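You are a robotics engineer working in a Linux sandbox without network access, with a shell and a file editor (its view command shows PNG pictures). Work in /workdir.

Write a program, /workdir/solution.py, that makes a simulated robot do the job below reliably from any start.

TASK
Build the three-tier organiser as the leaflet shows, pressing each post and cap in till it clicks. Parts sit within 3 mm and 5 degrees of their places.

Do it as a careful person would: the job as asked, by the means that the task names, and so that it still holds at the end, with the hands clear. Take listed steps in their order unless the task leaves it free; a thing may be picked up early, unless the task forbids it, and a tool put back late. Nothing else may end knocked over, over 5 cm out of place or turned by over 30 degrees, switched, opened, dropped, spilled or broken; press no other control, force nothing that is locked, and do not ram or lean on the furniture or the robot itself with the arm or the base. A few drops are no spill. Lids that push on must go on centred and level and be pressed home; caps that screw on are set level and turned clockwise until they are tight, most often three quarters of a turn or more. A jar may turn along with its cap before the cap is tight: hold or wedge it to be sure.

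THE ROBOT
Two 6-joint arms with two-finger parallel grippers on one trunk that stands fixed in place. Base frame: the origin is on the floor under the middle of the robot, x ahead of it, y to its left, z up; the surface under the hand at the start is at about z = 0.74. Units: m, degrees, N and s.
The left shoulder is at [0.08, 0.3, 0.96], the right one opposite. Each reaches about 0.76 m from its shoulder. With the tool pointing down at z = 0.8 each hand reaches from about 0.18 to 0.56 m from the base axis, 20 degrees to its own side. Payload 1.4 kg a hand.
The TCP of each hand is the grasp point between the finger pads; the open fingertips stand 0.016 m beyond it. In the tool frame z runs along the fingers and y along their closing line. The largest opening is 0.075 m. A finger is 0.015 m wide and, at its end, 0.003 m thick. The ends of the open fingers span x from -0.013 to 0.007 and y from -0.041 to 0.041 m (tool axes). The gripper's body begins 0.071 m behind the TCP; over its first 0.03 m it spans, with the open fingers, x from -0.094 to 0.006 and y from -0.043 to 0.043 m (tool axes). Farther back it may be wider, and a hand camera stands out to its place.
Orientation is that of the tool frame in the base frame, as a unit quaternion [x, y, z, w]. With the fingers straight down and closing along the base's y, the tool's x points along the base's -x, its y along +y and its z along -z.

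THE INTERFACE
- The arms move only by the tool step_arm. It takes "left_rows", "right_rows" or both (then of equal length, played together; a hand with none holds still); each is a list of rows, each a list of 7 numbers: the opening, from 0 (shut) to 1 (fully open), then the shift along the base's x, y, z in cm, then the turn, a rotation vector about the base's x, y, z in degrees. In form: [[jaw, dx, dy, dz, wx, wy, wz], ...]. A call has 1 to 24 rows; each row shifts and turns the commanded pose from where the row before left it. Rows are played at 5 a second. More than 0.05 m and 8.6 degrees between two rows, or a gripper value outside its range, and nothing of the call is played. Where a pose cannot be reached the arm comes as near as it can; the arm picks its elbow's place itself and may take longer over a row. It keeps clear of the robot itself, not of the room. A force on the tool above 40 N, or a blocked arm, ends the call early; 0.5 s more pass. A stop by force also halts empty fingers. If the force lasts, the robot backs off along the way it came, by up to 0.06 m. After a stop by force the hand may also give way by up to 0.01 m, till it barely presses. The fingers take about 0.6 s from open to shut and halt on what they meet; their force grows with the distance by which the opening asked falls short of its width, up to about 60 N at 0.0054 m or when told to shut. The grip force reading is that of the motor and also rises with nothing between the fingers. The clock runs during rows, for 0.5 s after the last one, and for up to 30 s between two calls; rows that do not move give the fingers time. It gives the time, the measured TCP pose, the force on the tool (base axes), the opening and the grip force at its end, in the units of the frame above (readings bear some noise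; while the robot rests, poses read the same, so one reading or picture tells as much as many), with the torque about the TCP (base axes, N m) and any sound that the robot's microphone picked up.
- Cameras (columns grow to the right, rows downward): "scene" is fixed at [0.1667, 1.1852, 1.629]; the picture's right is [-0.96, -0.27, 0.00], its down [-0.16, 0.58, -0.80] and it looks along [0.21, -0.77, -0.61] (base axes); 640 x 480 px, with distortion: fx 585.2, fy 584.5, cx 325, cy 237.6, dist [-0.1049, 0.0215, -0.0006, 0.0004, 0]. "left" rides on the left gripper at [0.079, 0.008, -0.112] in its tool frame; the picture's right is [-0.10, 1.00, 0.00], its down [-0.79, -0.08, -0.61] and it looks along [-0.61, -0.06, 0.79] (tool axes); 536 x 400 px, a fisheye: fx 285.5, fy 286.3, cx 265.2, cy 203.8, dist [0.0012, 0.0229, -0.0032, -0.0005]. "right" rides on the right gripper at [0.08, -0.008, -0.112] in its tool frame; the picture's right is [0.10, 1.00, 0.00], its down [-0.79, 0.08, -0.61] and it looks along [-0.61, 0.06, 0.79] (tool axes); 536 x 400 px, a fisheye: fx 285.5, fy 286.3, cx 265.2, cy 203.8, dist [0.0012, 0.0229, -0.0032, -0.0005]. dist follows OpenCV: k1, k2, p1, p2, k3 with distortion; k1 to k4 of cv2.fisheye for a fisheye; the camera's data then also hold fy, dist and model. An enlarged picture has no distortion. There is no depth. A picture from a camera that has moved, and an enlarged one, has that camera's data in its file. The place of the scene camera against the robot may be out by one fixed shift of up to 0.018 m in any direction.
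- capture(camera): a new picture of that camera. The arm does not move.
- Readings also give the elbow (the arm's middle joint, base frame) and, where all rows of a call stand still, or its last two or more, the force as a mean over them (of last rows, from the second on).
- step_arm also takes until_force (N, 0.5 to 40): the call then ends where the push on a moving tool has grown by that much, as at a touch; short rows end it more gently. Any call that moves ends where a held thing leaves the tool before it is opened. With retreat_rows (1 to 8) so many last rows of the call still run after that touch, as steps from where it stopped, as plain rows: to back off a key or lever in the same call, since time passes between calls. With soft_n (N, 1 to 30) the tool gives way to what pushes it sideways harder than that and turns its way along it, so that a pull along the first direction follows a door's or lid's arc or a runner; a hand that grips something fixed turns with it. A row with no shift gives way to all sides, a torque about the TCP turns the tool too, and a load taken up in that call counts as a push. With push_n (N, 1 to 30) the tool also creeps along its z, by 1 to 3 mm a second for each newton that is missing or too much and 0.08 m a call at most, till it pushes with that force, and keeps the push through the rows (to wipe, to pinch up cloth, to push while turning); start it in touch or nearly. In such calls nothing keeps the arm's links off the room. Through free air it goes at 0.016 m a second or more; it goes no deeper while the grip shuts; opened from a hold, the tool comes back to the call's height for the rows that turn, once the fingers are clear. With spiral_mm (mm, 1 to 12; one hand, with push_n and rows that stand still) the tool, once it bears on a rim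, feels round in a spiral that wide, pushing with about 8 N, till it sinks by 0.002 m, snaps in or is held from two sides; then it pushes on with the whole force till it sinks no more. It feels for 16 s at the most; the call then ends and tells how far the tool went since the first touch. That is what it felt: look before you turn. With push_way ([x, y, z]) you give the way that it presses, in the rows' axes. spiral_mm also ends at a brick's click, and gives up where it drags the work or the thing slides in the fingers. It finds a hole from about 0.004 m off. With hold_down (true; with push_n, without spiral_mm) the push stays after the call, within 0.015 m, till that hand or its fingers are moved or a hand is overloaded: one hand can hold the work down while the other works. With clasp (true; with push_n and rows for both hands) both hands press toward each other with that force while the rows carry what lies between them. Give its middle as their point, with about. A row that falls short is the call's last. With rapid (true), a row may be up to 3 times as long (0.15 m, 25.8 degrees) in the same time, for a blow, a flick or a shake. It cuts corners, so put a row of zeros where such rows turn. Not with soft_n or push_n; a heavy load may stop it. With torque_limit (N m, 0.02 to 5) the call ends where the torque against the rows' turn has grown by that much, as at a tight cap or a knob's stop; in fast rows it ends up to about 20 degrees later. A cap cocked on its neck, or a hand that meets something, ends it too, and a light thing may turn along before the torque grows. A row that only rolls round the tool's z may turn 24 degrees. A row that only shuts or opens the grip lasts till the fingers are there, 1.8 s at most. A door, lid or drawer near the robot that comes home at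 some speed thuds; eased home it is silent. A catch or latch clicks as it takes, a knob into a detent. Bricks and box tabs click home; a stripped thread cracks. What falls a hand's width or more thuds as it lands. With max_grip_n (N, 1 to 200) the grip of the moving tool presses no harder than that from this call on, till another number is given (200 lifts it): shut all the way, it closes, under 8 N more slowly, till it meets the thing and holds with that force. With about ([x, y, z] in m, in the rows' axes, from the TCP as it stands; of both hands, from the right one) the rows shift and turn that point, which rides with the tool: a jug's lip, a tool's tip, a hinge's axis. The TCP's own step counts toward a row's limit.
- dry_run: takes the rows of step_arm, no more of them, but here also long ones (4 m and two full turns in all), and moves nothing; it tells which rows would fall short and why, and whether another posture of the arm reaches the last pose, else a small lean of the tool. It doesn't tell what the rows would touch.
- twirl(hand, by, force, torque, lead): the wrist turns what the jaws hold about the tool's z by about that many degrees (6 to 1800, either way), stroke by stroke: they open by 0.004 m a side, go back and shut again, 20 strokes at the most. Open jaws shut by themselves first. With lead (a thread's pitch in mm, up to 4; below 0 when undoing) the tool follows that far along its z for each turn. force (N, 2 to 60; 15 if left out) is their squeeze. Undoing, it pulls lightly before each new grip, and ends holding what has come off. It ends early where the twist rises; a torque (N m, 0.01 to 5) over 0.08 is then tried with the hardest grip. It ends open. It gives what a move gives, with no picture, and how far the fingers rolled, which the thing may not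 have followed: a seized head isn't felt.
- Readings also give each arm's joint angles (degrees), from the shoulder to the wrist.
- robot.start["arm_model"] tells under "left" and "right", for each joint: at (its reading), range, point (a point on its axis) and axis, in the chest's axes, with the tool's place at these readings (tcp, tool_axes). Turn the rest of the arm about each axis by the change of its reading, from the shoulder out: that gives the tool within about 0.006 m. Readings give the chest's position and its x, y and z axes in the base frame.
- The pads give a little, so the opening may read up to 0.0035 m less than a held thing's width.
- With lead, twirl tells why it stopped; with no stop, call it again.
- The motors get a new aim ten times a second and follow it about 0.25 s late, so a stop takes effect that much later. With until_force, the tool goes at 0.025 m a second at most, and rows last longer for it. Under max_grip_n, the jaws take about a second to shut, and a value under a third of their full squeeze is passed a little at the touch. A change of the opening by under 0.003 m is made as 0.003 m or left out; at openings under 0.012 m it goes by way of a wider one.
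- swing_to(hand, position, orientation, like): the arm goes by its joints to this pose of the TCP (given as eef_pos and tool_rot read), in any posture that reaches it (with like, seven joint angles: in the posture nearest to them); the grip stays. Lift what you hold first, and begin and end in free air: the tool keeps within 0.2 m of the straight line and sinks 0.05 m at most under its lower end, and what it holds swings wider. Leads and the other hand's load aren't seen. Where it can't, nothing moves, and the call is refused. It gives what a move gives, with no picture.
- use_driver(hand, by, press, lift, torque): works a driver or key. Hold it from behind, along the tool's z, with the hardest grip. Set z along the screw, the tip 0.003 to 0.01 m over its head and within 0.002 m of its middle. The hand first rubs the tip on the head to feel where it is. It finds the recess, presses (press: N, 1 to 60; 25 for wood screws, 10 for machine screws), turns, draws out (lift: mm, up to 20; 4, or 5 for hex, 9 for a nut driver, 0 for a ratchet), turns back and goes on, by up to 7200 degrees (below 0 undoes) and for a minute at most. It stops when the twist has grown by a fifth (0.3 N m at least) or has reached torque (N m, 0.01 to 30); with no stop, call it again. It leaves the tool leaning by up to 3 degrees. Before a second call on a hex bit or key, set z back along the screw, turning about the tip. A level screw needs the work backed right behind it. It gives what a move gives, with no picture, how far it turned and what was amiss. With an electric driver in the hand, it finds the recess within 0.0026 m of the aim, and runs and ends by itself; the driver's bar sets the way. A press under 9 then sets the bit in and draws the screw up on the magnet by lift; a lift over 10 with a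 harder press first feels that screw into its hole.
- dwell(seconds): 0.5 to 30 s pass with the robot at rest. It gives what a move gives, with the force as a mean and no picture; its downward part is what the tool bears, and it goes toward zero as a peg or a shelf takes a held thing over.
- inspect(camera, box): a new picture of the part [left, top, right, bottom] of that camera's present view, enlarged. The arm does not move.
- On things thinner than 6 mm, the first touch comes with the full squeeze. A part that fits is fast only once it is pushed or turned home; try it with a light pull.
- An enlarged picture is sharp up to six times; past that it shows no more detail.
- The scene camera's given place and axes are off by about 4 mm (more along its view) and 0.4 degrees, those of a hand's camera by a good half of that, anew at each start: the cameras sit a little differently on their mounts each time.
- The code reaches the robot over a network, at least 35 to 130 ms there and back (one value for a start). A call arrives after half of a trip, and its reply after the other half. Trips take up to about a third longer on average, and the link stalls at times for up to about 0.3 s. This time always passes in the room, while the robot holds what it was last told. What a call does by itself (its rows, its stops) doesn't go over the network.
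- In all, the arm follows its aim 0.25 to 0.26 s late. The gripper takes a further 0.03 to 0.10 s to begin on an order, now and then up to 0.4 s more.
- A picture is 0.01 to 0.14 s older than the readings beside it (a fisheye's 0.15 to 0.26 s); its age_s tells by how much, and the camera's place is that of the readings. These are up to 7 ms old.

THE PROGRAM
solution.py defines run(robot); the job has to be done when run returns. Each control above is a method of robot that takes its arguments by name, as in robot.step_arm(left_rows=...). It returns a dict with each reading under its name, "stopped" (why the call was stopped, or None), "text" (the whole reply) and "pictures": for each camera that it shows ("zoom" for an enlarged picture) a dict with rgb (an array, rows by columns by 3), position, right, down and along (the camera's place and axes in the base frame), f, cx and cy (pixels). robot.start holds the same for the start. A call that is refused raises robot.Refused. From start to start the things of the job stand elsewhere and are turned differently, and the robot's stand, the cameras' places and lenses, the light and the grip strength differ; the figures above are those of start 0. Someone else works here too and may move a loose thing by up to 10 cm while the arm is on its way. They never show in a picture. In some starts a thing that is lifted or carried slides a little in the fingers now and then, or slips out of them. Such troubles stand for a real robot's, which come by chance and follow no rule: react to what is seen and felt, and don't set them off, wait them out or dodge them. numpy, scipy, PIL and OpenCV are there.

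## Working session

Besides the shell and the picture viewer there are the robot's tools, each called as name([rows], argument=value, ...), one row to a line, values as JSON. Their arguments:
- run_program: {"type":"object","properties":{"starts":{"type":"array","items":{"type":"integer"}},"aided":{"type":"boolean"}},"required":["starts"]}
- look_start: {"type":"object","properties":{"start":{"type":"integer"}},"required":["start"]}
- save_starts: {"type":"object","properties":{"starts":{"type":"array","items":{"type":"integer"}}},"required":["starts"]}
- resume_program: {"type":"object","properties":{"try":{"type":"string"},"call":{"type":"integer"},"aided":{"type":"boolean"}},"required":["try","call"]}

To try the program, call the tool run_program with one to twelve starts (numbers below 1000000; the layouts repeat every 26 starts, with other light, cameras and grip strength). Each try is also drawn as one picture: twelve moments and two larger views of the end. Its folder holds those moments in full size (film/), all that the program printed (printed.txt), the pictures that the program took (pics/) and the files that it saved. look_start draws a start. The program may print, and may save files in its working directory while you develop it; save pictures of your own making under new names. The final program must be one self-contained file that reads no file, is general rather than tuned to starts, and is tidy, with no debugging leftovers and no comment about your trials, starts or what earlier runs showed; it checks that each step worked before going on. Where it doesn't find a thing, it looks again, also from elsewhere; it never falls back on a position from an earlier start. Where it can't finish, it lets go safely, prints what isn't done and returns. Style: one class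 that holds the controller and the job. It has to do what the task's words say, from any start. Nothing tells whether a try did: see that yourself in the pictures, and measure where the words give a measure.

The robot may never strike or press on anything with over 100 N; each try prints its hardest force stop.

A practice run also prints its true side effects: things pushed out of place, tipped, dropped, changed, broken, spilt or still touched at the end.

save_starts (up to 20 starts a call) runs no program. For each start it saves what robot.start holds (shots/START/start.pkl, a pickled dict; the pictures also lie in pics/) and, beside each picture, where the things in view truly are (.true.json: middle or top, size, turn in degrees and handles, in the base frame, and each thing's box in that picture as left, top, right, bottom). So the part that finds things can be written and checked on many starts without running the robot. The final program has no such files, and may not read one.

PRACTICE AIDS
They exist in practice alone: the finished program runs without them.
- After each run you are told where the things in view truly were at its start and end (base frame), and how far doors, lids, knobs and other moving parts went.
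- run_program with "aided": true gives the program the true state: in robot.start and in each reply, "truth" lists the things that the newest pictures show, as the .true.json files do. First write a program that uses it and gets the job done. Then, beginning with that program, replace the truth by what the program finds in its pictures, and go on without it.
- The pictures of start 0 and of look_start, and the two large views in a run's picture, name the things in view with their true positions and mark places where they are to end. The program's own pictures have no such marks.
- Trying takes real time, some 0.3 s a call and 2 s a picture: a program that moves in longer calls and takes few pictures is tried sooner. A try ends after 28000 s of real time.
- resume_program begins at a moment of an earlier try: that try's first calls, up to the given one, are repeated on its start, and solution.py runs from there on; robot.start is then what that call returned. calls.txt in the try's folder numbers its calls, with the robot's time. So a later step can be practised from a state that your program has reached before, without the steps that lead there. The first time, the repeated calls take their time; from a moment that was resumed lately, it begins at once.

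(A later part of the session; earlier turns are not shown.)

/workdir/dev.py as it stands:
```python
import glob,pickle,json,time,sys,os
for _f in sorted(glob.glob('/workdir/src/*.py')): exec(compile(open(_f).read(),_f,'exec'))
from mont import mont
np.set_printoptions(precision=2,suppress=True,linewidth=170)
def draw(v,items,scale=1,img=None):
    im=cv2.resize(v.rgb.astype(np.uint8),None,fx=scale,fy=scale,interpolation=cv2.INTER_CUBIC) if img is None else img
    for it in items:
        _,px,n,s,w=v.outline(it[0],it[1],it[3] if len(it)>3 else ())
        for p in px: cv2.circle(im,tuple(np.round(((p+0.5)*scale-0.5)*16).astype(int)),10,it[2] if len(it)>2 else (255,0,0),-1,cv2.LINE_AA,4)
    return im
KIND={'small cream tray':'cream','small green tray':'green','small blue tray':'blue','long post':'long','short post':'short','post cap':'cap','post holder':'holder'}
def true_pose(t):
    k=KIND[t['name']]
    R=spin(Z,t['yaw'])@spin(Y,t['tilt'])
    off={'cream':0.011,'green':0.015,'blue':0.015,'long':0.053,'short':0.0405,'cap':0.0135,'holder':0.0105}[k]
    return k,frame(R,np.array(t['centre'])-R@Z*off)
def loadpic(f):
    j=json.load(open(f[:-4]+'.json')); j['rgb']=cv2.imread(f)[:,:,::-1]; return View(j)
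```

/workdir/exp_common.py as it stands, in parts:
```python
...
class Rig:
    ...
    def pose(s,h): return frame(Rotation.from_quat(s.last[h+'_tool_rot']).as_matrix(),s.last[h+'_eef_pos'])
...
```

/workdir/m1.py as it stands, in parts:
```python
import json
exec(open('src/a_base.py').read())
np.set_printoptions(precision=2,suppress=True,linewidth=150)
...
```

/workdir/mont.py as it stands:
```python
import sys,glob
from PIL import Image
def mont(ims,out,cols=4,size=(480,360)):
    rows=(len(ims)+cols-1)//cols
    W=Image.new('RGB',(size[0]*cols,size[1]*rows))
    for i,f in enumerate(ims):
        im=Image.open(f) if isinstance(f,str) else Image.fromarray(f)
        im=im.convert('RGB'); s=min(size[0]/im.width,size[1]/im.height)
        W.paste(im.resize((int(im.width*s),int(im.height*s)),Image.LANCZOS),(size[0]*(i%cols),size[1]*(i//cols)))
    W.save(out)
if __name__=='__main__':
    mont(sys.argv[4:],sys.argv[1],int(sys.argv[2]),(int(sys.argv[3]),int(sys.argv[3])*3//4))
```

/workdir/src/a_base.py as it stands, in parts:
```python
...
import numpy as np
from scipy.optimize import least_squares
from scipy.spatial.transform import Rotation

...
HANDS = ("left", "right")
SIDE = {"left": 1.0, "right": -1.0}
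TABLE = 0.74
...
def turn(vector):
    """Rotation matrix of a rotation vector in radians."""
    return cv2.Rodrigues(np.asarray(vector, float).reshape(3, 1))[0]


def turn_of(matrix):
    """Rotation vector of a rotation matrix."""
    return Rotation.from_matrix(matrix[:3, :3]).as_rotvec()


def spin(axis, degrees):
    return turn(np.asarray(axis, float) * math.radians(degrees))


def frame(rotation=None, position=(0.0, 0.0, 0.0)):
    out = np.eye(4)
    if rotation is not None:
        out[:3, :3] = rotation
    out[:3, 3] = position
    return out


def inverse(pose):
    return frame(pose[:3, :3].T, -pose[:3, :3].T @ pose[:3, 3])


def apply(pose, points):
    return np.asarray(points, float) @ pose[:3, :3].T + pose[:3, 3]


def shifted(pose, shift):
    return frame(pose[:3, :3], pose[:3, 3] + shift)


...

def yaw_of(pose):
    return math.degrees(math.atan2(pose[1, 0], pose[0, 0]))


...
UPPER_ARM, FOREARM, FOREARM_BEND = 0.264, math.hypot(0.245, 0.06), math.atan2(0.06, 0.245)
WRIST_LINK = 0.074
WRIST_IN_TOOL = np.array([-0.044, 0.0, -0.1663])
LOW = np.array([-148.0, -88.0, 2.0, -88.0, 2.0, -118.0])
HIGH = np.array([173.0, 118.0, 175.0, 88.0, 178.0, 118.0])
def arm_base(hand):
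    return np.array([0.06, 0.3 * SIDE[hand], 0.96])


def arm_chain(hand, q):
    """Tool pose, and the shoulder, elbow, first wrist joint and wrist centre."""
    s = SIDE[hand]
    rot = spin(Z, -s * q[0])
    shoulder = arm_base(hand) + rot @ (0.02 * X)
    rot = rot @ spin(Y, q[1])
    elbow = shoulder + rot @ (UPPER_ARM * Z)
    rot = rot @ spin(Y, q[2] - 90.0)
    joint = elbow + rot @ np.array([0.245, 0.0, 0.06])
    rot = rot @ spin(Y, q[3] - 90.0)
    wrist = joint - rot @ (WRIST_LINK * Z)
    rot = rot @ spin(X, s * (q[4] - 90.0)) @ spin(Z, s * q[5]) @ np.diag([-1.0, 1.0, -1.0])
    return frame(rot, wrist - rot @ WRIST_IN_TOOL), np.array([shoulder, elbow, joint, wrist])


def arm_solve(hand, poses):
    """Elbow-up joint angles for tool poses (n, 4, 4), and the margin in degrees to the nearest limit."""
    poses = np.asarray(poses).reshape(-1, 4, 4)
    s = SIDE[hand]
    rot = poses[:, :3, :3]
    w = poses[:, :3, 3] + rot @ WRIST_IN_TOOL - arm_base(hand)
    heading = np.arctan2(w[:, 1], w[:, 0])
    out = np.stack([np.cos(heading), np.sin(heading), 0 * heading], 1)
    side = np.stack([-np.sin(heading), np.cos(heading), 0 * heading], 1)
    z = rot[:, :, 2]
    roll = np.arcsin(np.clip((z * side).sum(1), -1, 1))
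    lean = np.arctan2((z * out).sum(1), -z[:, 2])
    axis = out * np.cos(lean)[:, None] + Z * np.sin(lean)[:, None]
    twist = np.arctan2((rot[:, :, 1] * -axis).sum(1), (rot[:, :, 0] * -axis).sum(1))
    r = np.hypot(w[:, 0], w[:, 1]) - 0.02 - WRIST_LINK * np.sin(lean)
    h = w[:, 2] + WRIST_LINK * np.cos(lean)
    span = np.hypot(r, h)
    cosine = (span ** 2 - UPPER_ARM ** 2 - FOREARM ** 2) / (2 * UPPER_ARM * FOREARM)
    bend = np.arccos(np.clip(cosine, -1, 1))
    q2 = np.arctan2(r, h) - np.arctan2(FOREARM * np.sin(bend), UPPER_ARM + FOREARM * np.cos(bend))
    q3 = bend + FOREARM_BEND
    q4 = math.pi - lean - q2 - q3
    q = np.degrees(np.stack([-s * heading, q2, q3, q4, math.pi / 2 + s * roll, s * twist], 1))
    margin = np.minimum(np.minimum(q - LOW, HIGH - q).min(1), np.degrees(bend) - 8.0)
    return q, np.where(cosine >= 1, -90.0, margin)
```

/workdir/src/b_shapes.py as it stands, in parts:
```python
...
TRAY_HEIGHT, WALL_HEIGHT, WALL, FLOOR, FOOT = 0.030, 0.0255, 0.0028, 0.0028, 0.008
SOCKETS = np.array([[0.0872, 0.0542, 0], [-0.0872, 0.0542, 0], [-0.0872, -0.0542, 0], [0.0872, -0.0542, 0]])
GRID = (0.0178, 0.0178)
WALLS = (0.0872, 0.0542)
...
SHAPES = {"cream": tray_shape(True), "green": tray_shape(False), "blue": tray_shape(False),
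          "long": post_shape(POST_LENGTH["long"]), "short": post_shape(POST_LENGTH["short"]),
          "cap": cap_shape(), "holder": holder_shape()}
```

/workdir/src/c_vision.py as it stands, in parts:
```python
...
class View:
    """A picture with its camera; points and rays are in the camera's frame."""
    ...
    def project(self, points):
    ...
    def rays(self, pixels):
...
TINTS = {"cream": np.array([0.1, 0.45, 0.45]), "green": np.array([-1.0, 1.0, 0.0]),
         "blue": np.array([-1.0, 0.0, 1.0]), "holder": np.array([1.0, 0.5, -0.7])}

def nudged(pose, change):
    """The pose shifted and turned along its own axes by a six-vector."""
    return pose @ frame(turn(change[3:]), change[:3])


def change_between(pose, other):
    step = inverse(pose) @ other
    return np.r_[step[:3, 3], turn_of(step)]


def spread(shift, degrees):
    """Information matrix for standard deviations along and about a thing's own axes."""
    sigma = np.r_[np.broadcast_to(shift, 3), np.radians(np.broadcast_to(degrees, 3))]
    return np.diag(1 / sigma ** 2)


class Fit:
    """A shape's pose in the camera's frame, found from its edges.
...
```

View /workdir/pics/m.png

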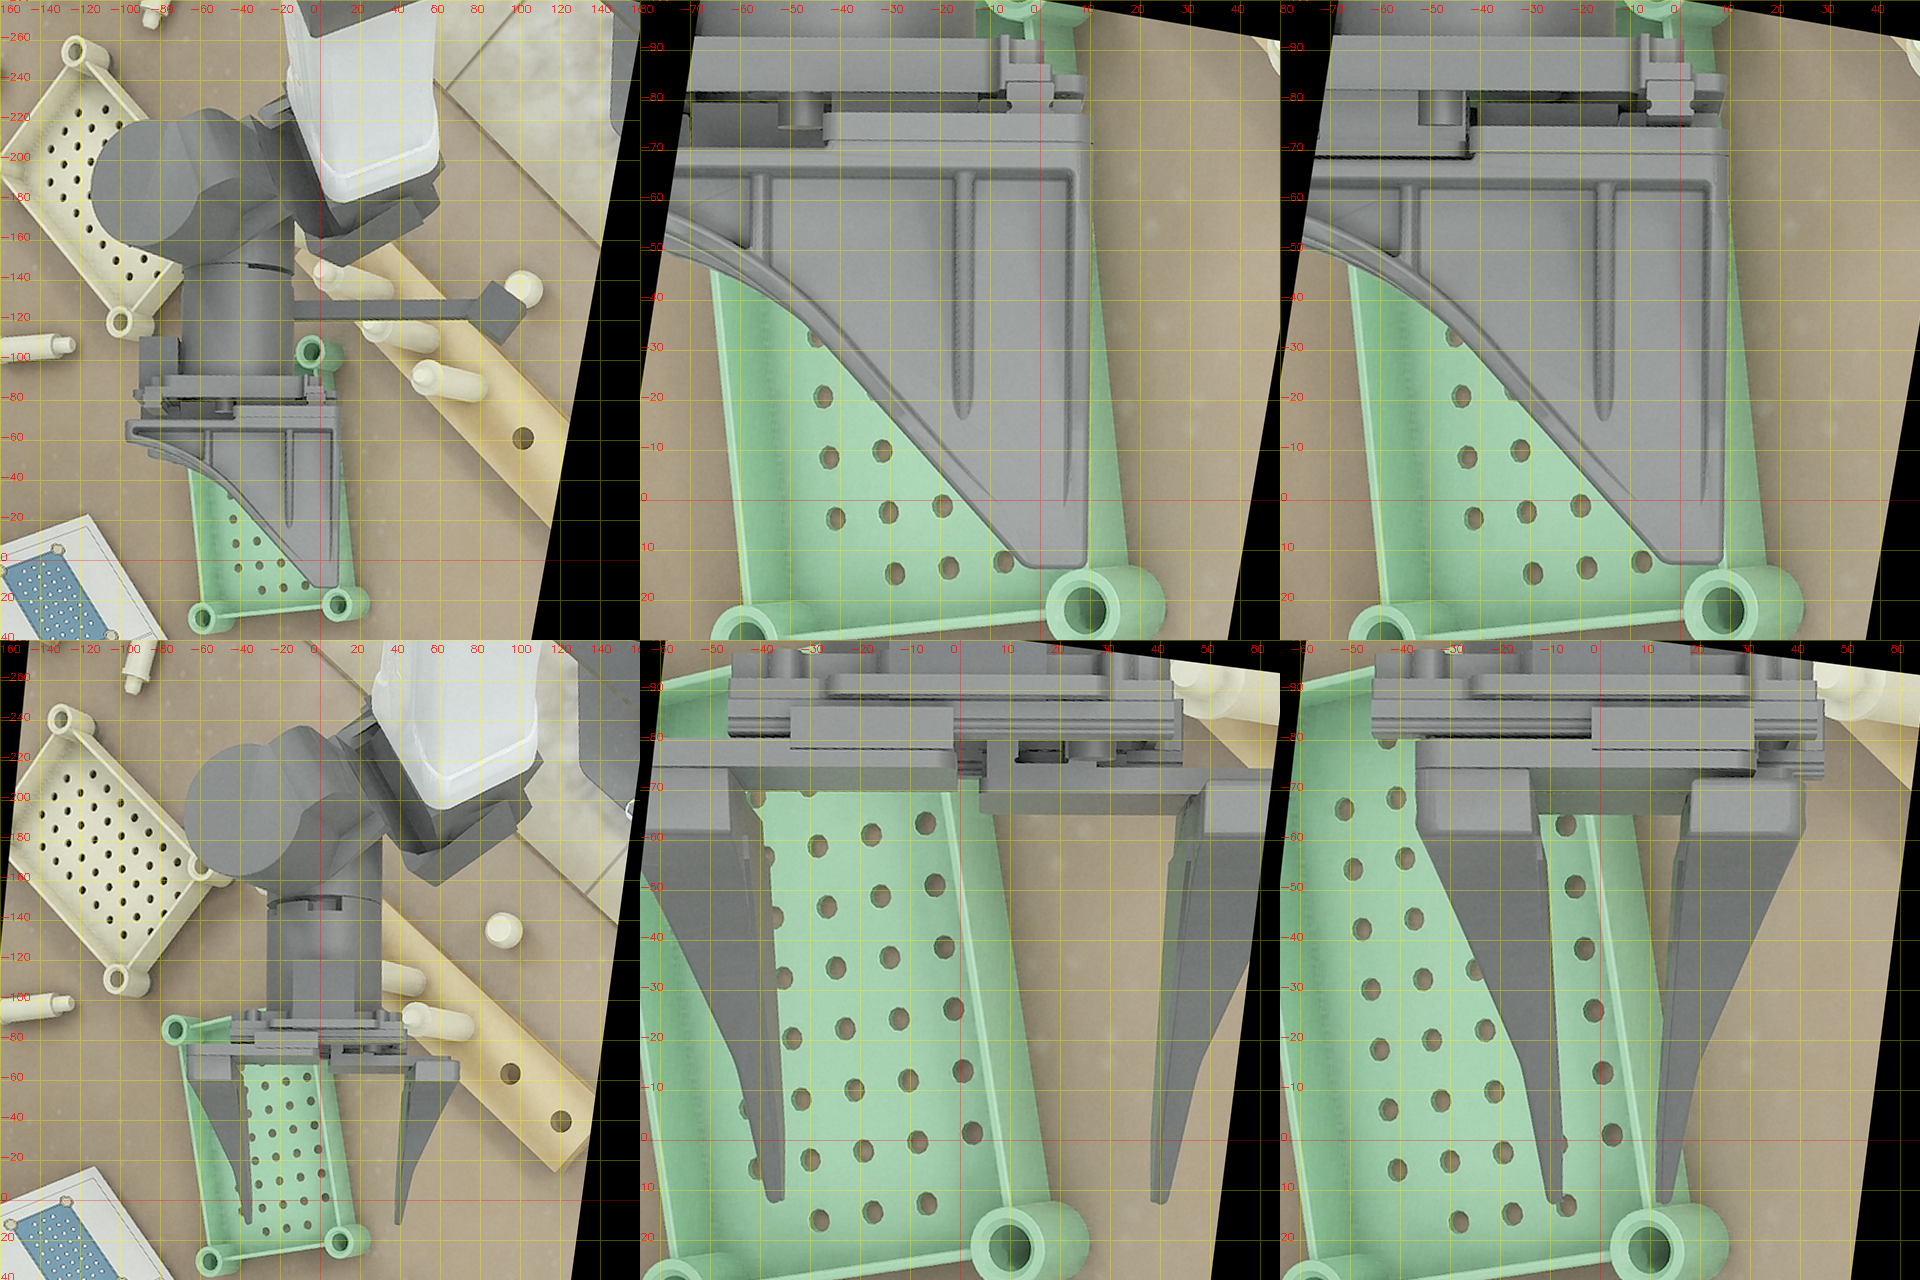

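```bash
cd /workdir
python3 - <<'E'
s=open('src/a_base.py').read()
i=s.index('def arm_chain'); s=s[:i]+'''def arm_chain(hand, q):
    """Tool poses (n, 4, 4), and the places and axes of the six joints (n, 6, 3), for joint vectors."""
    q = np.radians(np.asarray(q, float).reshape(-1, 6))
    s = SIDE[hand]
    rot, place = np.eye(3), arm_base(hand)
    places, axes = [], []
    for axis, angle, link in ((-s * Z, q[:, 0], (0.02, 0, 0)), (Y, q[:, 1], (0, 0, UPPER_ARM)),
                              (Y, q[:, 2] - math.pi / 2, (0.245, 0, 0.06)),
                              (Y, q[:, 3] - math.pi / 2, (0, 0, -WRIST_LINK)),
                              (s * X, q[:, 4] - math.pi / 2, (0, 0, 0)),
                              (s * Z, q[:, 5], WRIST_IN_TOOL * [1, -1, 1])):
        rot = rot @ spins(axis, angle)
        places.append(np.broadcast_to(place, (len(q), 3)))
        axes.append(rot @ axis)
        place = place + rot @ link
    return frames(rot * [-1, 1, -1], place), np.stack(places, 1), np.stack(axes, 1)


def arm_solve(hand, poses):
    """Elbow-up joint vectors (n, 6) for tool poses; beyond its reach the arm comes out stretched."""
    poses = np.asarray(poses).reshape(-1, 4, 4)
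    s = SIDE[hand]
    rot = poses[:, :3, :3]
    w = poses[:, :3, 3] + rot @ WRIST_IN_TOOL - arm_base(hand)
    heading = np.arctan2(w[:, 1], w[:, 0])
    out = np.stack([np.cos(heading), np.sin(heading), 0 * heading], 1)
    z = rot[:, :, 2]
    roll = np.arcsin(np.clip((z * np.cross(Z, out)).sum(1), -1, 1))
    lean = np.arctan2((z * out).sum(1), -z[:, 2])
    axis = out * np.cos(lean)[:, None] + Z * np.sin(lean)[:, None]
    twist = np.arctan2(-(rot[:, :, 1] * axis).sum(1), -(rot[:, :, 0] * axis).sum(1))
    r = np.hypot(w[:, 0], w[:, 1]) - 0.02 - WRIST_LINK * np.sin(lean)
    h = w[:, 2] + WRIST_LINK * np.cos(lean)
    bend = np.arccos(np.clip((r * r + h * h - UPPER_ARM ** 2 - FOREARM ** 2) / (2 * UPPER_ARM * FOREARM), -1, 1))
    q2 = np.arctan2(r, h) - np.arctan2(FOREARM * np.sin(bend), UPPER_ARM + FOREARM * np.cos(bend))
    q3 = bend + FOREARM_BEND
    return np.degrees(np.stack([-s * heading, q2, q3, math.pi - lean - q2 - q3, math.pi / 2 + s * roll,
                                s * twist], 1))


def joint_room(q):
    """Degrees from the nearest joint limit; an almost stretched elbow counts as a limit."""
    return np.minimum(q - LOW, HIGH - q).min(-1)
'''
s=s.replace('LOW = np.array([-148.0, -88.0, 2.0,','LOW = np.array([-148.0, -88.0, 28.0,')
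s=s.replace('''def inverse(pose):''','''def spins(axis, radians):
    """Rotation matrices (n, 3, 3) about one unit axis."""
    cross = np.cross(np.eye(3), axis)
    radians = np.asarray(radians, float)[:, None, None]
    return np.eye(3) + np.sin(radians) * cross + (1 - np.cos(radians)) * (cross @ cross)


def frames(rotations, positions):
    out = np.tile(np.eye(4), (len(rotations), 1, 1))
    out[:, :3, :3], out[:, :3, 3] = rotations, positions
    return out


def inverse(pose):''')
s=s.replace('''def yaw_of(pose):''','''def nudged(pose, change):
    """The pose shifted and turned along its own axes by a six-vector."""
    return pose @ frame(turn(change[3:]), change[:3])


def change_between(pose, other):
    step = inverse(pose) @ other
    return np.r_[step[:3, 3], turn_of(step)]


def yaw_of(pose):''')
s=s.replace('from scipy.optimize import least_squares\n','')
open('src/a_base.py','w').write(s)
s=open('src/c_vision.py').read()
i=s.index('def nudged');j=s.index('def spread');s=s[:i]+s[j:]
open('src/c_vision.py','w').write(s)
s=open('src/b_shapes.py').read()
s=s.replace('0.0872','0.0877').replace('0.0542','0.0547').replace('(0.0178, 0.0178)','(0.01795, 0.01795)')
open('src/b_shapes.py','w').write(s)
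E
cat > src/d_calib.py <<'E'


# ---------------------------------------------------------------- where the hands truly are

TRAYS = ("cream", "green", "blue")
PLAY = np.array([0.17, 0.03, 0.01, 0.02, 0.07, 0.04])


def tray_on_table(kind, x, y, yaw):
    return frame(spin(Z, yaw), (x, y, TABLE + (FOOT if kind == "cream" else 0.0)))


class Calibration:
    """Kalman filter over each arm's errors and the places of the trays that rest on the table.

    An arm has joint offsets (6), sag under the hand's weight (6), and a shift and turn of its base (6)
    and of its camera (6); a tray has x, y and yaw.
    """

    ARM_SIGMA = np.r_[0.7, 1.0, 1.0, 2.0, 2.0, 3.0, 0.0, 1.0, 1.0, 2.0, 3.0, 2.0,
                      [0.005] * 3, [0.006] * 3, [0.003] * 3, [0.005] * 3]

    def __init__(self, mounts):
        self.mounts = mounts
        self.finger_shift = {hand: np.zeros(3) for hand in HANDS}
        self.slots = {"left": np.arange(24), "right": np.arange(24, 48)}
        self.slots.update({kind: np.arange(48, 51) + 3 * i for i, kind in enumerate(TRAYS)})
        self.state = np.zeros(57)
        self.covariance = np.diag(np.r_[self.ARM_SIGMA, self.ARM_SIGMA, np.ones(9)] ** 2)

    def errors(self, hand, values=None):
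        e = self.state[self.slots[hand]] if values is None else values
        base = frame(None, arm_base(hand))
        return e[:6], e[6:12], nudged(base, e[12:18]) @ inverse(base), nudged(np.eye(4), e[18:])

    @staticmethod
    def load(hand, q):
        """The lever of the hand's weight about each joint."""
        poses, places, axes = arm_chain(hand, q)
        centre = poses[:, :3, 3] + poses[:, :3, :3] @ [-0.04, 0.0, -0.1]
        return (np.cross(centre[:, None] - places, -Z) * axes).sum(2)

    def flange(self, hand, q, values=None):
        offsets, sag, base, mount = self.errors(hand, values)
        return base @ arm_chain(hand, q + offsets + sag * self.load(hand, q))[0] @ mount

    def camera(self, hand, q, values=None):
        return self.flange(hand, q, values)[0] @ self.mounts[hand]

    def camera_in_tool(self, hand):
        return shifted(self.mounts[hand], -self.finger_shift[hand])

    def tools(self, hand, q):
        return self.flange(hand, q) @ frame(None, self.finger_shift[hand])

    def solve(self, hand, poses):
        """Joint readings at which the tool truly has these poses."""
        offsets, sag, base, mount = self.errors(hand)
        q = arm_solve(hand, inverse(base) @ poses @ inverse(mount @ frame(None, self.finger_shift[hand])))
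        return q - offsets - sag * self.load(hand, q - offsets)

    def tray(self, kind):
        return tray_on_table(kind, *self.state[self.slots[kind]])

    def place_tray(self, kind, pose):
        slot = self.slots[kind]
        self.state[slot] = pose[0, 3], pose[1, 3], yaw_of(pose)
        self.covariance[slot, :] = self.covariance[:, slot] = 0.0
        self.loosen_tray(kind, 0.05, 15.0)

    def loosen_tray(self, kind, shift, degrees):
        slot = self.slots[kind]
        self.covariance[slot, slot] += np.array([shift, shift, degrees]) ** 2

    def observe(self, hand, q, kind, seen, information, gate=30.0):
        """Takes in a tray's pose in a hand's camera, unless it is too far from what was expected."""
        slot = np.r_[self.slots[hand], self.slots[kind]]

        def miss(values):
            expected = inverse(self.camera(hand, q, values[:24])) @ tray_on_table(kind, *values[24:])
            return change_between(seen, expected)

        noise = np.linalg.inv(information + spread(0.02, 10)) + np.linalg.inv(spread(0.0007, 0.2))
        state = self.state.copy()
        for _ in range(3):
            here = miss(state[slot])
            slope = np.column_stack([miss(state[slot] + step) - here for step in 1e-5 * np.eye(27)]) * 1e5
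            shared = self.covariance[:, slot] @ slope.T
            weight = np.linalg.inv(slope @ shared[slot] + noise)
            surprise = -here - slope @ (self.state - state)[slot]
            state = self.state + shared @ weight @ surprise
        if surprise @ weight @ surprise > gate:
            return False
        self.state = state
        self.covariance = self.covariance - shared @ weight @ shared.T
        self.covariance[slot[:24], slot[:24]] += (0.015 * self.ARM_SIGMA) ** 2
        return True
E
cat > c5.py <<'E'
exec(open('dev.py').read())
O=[o for o in pickle.load(open('c1.pkl','rb')) if o['score']>0.6]
rng=np.random.default_rng(0);rng.shuffle(O)
mounts={o['l']['cam']:inverse(o['read'])@View(o['l']['pic']).pose for o in O}
C=Calibration(mounts);seen=set()
for o in O:
    v=View(o['l']['pic']);k=o['k'];h=o['l']['cam'];f=Fit([v],SHAPES[k],o['pose'],spread(0.03,6),0.002,TINTS[k])
    q=arm_solve(h,o['read'])[0];qc=arm_solve(h,o['l']['cmd'][h])[0];q=q-PLAY*np.clip((qc-q)/0.2,-1,1)
    if k not in seen: C.place_tray(k,C.camera(h,q)@f.pose);seen.add(k)
    e=change_between(C.tray(k),C.camera(h,q)@f.pose);t=time.time()
    ok=C.observe(h,q,k,f.pose,f.information)
    print(h,k,ok,e[:3]*1000,np.degrees(e[3:]),'%.2f'%(time.time()-t))
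print(C.state[48:]*np.tile([1000,1000,1],3))
print(C.state[:12],C.state[24:36])
T=C.tools('left',q);print(C.solve('left',T)-q)
E
python3 c5.py
```

```text
left green True [ 0.    0.   -2.64] [ 0.85  0.99 -0.01] 0.05
right blue True [ 0.   0.  -0.3] [ 2.02 -2.    0.04] 0.05
left green True [ 0.12  0.4  -1.56] [0.5  0.16 0.03] 0.06
left cream True [0.   0.   2.55] [-0.15 -0.29 -0.  ] 0.05
right cream True [-4.99 -2.21  0.71] [0.34 0.26 2.3 ] 0.05
right blue True [-0.76 -2.93  0.84] [0.12 0.34 0.06] 0.06
left cream True [-1.3   5.12 -0.38] [0.03 0.43 0.3 ] 0.05
left green True [ 3.81 -1.75  1.21] [ 0.19 -0.24  0.01] 0.05
right cream True [ 0.95 -0.22  0.24] [-0.29  0.3   0.14] 0.05
left cream True [-0.87 -0.19 -0.7 ] [-0.01  0.11 -0.04] 0.06
right cream True [-0.24  0.41 -0.13] [-0.   -0.02  0.02] 0.05
right cream True [ 0.44  0.25 -0.22] [ 0.05 -0.04 -0.02] 0.05
right blue True [ 0.21 -0.06  0.4 ] [-0.02 -0.03  0.09] 0.05
left cream True [-0.37  0.75  0.86] [-0.23  0.03  0.07] 0.05
left green True [-0.38 -0.8   0.15] [ 0.06 -0.11 -0.02] 0.05
right blue True [ 0.18 -0.24 -0.15] [ 0.07 -0.15 -0.02] 0.06
left cream True [-0.    0.18 -0.16] [ 0.06 -0.02  0.04] 0.05
right cream True [ 0.9   0.54 -0.52] [ 0.02  0.03 -0.11] 0.05
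right cream True [-1.63 -0.7   0.24] [0.1  0.16 0.25] 0.06
right cream True [ 1.41  0.78 -0.37] [ 0.08  0.03 -0.06] 0.05
left green True [ 0.04 -0.03  0.11] [ 0.01 -0.15 -0.08] 0.05
right blue True [-0.17  0.05  0.75] [ 0.   -0.18  0.17] 0.06
right blue True [ 0.55 -0.7  -0.63] [-0.04 -0.08  0.13] 0.06
left cream True [ 1.52 -1.1  -0.45] [-0.21 -0.03  0.06] 0.06
left green True [-0.08  0.18 -0.01] [0.13 0.11 0.1 ] 0.06
right cream True [1.14 0.53 0.2 ] [ 0.08 -0.19 -0.15] 0.06
right cream True [ 1.68  0.15 -0.26] [-0.13  0.11 -0.06] 0.05
right blue True [-0.63 -0.38  0.26] [-0.03 -0.13  0.04] 0.05
right cream True [-0.18 -0.85  0.82] [-0.1  -0.47  0.04] 0.05
right blue True [-0.12  1.48  0.2 ] [ 0.05  0.08 -0.01] 0.05
left green True [-0.49  0.35  0.12] [ 0.14 -0.09  0.16] 0.06
left green True [ 0.17  0.5  -0.11] [ 0.12 -0.04 -0.04] 0.06
right blue True [ 0.05 -0.75  0.47] [-0.11  0.01  0.14] 0.06
right blue True [ 0.04 -0.98 -0.2 ] [-0.07 -0.04 -0.1 ] 0.06
left cream True [-0.07  0.58  0.14] [ 0.03 -0.06  0.04] 0.06
left cream True [ 0.8  -0.7   0.18] [-0.03 -0.15 -0.06] 0.06
left green True [2.28 1.5  1.64] [ 0.11 -0.27  0.24] 0.06
right blue True [0.93 0.81 0.18] [ 0.09 -0.04 -0.2 ] 0.06
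left green True [-0.74 -0.84 -0.97] [ 0.01 -0.03 -0.18] 0.06
left cream True [-1.04  0.28  0.22] [0.01 0.26 0.03] 0.05
right cream True [-1.91 -0.45 -0.4 ] [0.01 0.19 0.11] 0.06
right blue True [-0.75 -0.47  0.52] [ 0.12 -0.01 -0.02] 0.06
left cream True [ 0.63  0.01 -0.4 ] [-0.04 -0.07  0.04] 0.06
right cream True [ 0.56 -0.05 -0.13] [ 0.17  0.13 -0.05] 0.06
[ 496.65  -69.6   -90.09  555.94  184.86   53.5   705.97 -271.12 -171.69]
[-0.03 -0.   -0.03 -1.91  0.28  2.16  0.    1.14  0.22  1.13  1.2   0.03] [-0.4  -0.02 -0.34 -0.58 -0.68  2.96  0.    0.27  0.13  0.5   1.94 -0.05]
[[ 0. -0.  0.  0. -0.  0.]]
```

```bash
cd /workdir; cat > col.py <<'E'
exec(open('dev.py').read())
ims=[]
for s,h in ((1,'left'),(3,'right'),(4,'left'),(5,'right'),(8,'left'),(13,'right'),(16,'left'),(22,'right')):
    d=pickle.load(open(f'shots/{s}/start.pkl','rb'));v=View(d['pictures'][h])
    u,w=np.meshgrid(np.arange(v.width),np.arange(v.height));r=v.rays(np.c_[u.ravel(),w.ravel()])@v.pose[:3,:3].T
    P=v.pose[:3,3]+r*((TABLE-v.pose[2,3])/np.minimum(r[:,2],-1e-3))[:,None]
    m=((P[:,0]>0.36)&(P[:,0]<0.68)&(abs(P[:,1])<0.6)).reshape(u.shape)&(v.rgb.max(2)>70)
    t=cv2.GaussianBlur(np.log(v.rgb+8),(0,0),1.0);ref=np.median(t[m],0);t=t-ref;print(s,h,np.exp(ref)-8)
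    a=t[...,1]-t[...,0];b=t[...,2]-t[...,1];l=t[...,1]
    ims+=[v.rgb.astype(np.uint8)]+[cv2.applyColorMap(np.clip(128+x*k,0,255).astype(np.uint8),cv2.COLORMAP_TURBO)[:,:,::-1].copy() for x,k in ((a,320),(b,320),(l,128))]
mont(ims,'pics/m.png',8,(250,187))
mont(ims[:12],'pics/m2.png',4,(480,360))
E
python3 col.py
```

```text
1 left [141.41 131.43 101.72]
3 right [150.93 130.98  94.72]
4 left [131.   110.55  83.02]
5 right [126.48 110.87  82.96]
8 left [102.47  92.35  67.96]
13 right [132.96 121.52  94.11]
16 left [168.7  150.71 116.66]
22 right [95.3  84.28 61.37]
```

View /workdir/pics/m2.png

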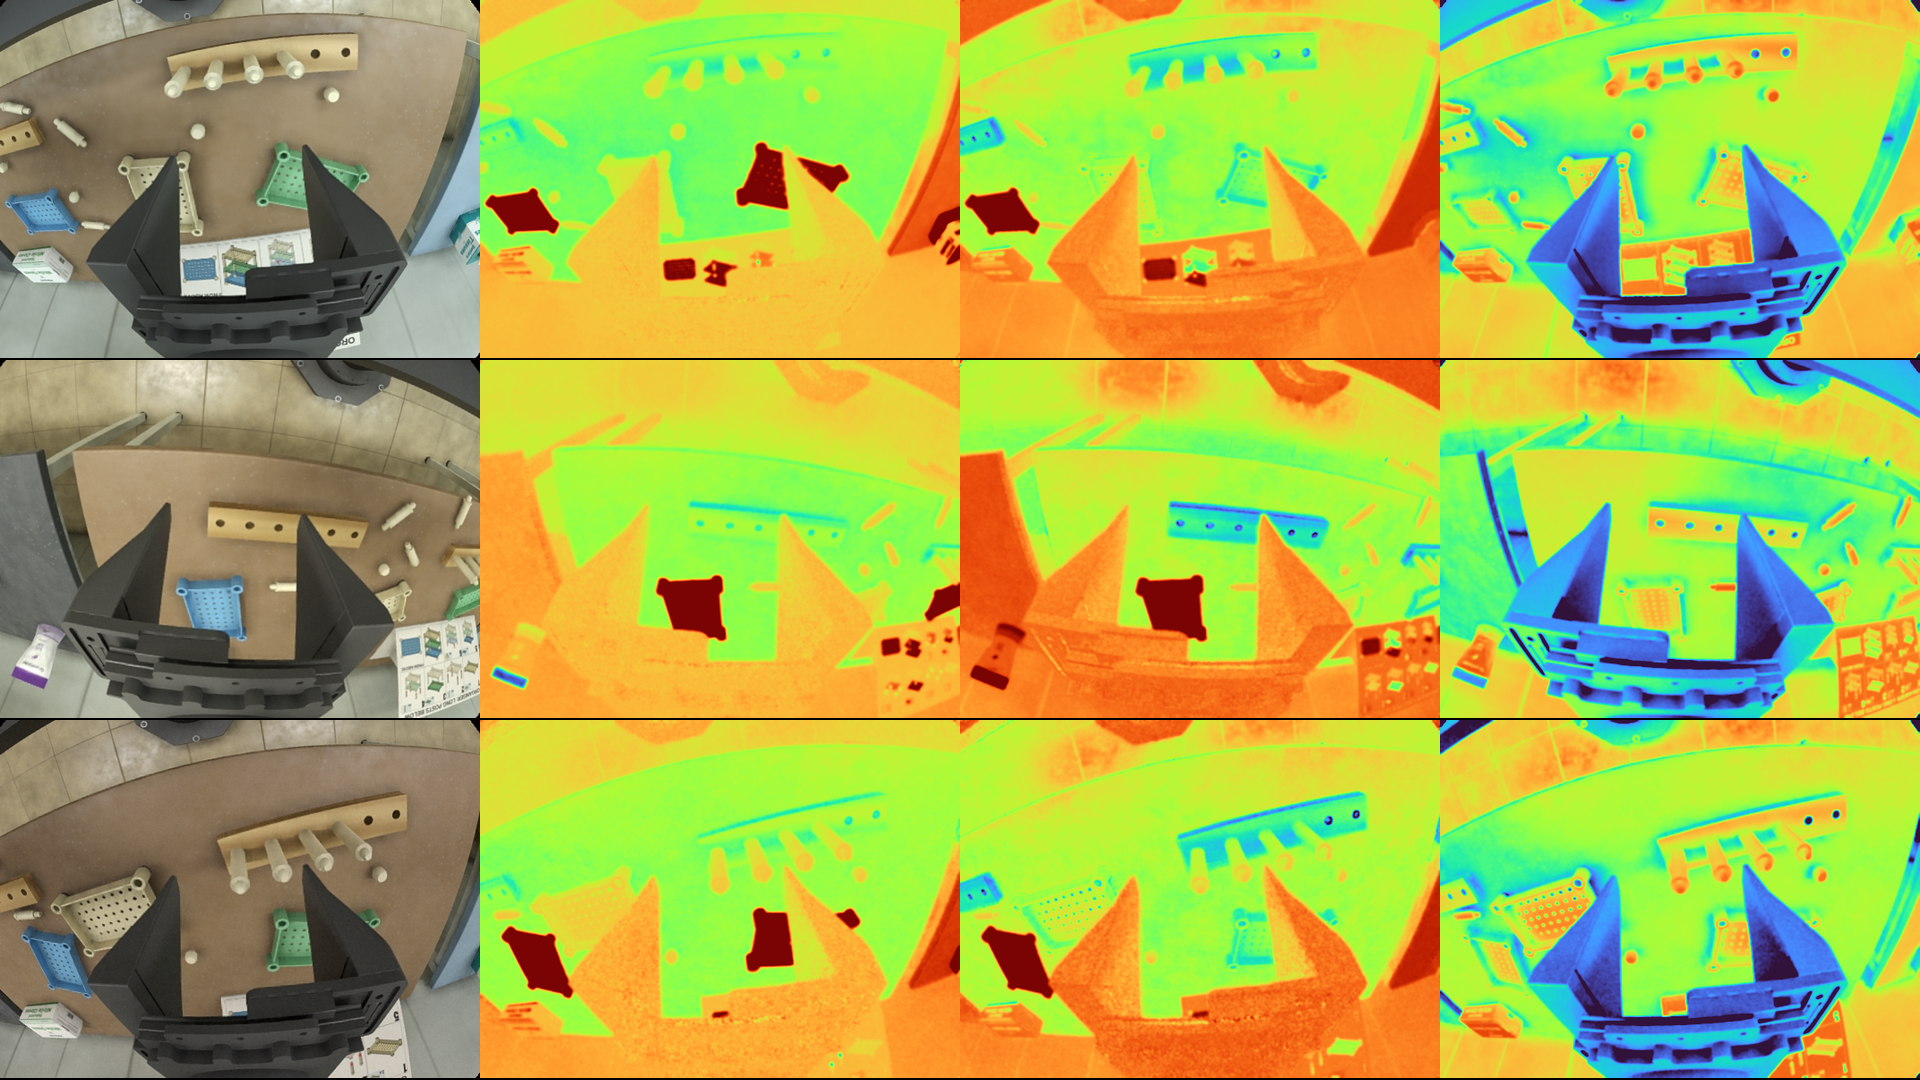

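```bash
cd /workdir; cat > fin.py <<'E'
exec(open('dev.py').read())
for h in HANDS:
  R=[];ims=[]
  for s in range(26):
    d=pickle.load(open(f'shots/{s}/start.pkl','rb'));v=View(d['pictures'][h])
    T=frame(Rotation.from_quat(d[h+'_tool_rot']).as_matrix(),d[h+'_eef_pos']);M=inverse(T)@v.pose
    row=[]
    for sg in (-1,1):
        P=np.array([0.001,sg*0.039,0.016]);u=v.project(apply(inverse(M),P))[0]
        x0,y0=int(u[0])-16,int(u[1])-16;c=cv2.resize(v.rgb[y0:y0+32,x0:x0+32],None,fx=8,fy=8,interpolation=cv2.INTER_CUBIC).clip(0,255)
        if s<6: ims.append(c.astype(np.uint8))
        r=c[...,0];lo=np.percentile(r,8);hi=np.median(r[:30]);m=r<(lo+hi)/2
        n,lab=cv2.connectedComponents(m.astype(np.uint8));k=np.bincount(lab[-1][lab[-1]>0]).argmax();ys,xs=np.nonzero(lab==k);top=ys.min()
        px=np.array([xs[(ys<top+16)].mean(),top]);px=(px+0.5)/8-0.5+[x0,y0]
        row+=[*px,*(px-u)]
    R.append(row+list(M[:3,3]*1000)+[v.focal[0]])
  R=np.array(R);print(h,np.median(R,0),'\n',1.48*np.median(abs(R-np.median(R,0)),0))
  if h=='left': print(R[:8]);mont(ims,'pics/m.png',6,(256,256))
E
python3 fin.py
```

```text
left [ 191.21  171.12   -2.42   -8.12  340.93  158.75    2.23   -8.12   79.48    7.75 -112.38  285.5 ] 
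 [3.03 3.98 2.12 4.25 3.64 3.79 2.88 4.16 0.42 0.37 0.12 0.  ]
[[ 190.81  169.19   -3.62  -11.05  339.44  156.69    0.99  -11.49   79.93    7.72 -112.41  285.5 ]
 [ 192.63  171.06   -1.65   -9.87  340.58  161.06    2.19   -7.88   80.13    7.66 -112.18  285.5 ]
 [ 189.75  173.81   -3.84   -5.26  337.69  160.94   -0.19   -6.26   79.16    7.78 -112.58  285.5 ]
 [ 187.85  168.44   -5.37  -10.49  338.5   155.81    0.86  -11.14   79.17    7.89 -112.39  285.5 ]
 [ 178.51  170.06  -16.18   -9.06  341.19  160.44    2.27   -7.03   79.78    7.44 -112.32  285.5 ]
 [ 183.13  171.06   -9.91   -8.07  332.62  157.44   -4.7    -9.89   79.31    8.13 -112.47  285.5 ]
 [ 192.51  176.06   -2.04   -3.59  342.01  163.44    3.16   -3.97   79.51    7.48 -112.34  285.5 ]
 [ 189.62  171.19   -3.63   -8.16  345.65  156.56    8.02  -10.62   79.22    7.97 -112.36  285.5 ]]
right [ 189.55  160.56   -3.21   -8.6   337.76  172.44    0.31   -8.     79.57   -8.36 -111.46  285.5 ] 
 [2.75 2.22 2.43 2.36 1.73 2.4  3.18 2.33 1.42 1.25 0.15 0.  ]
```

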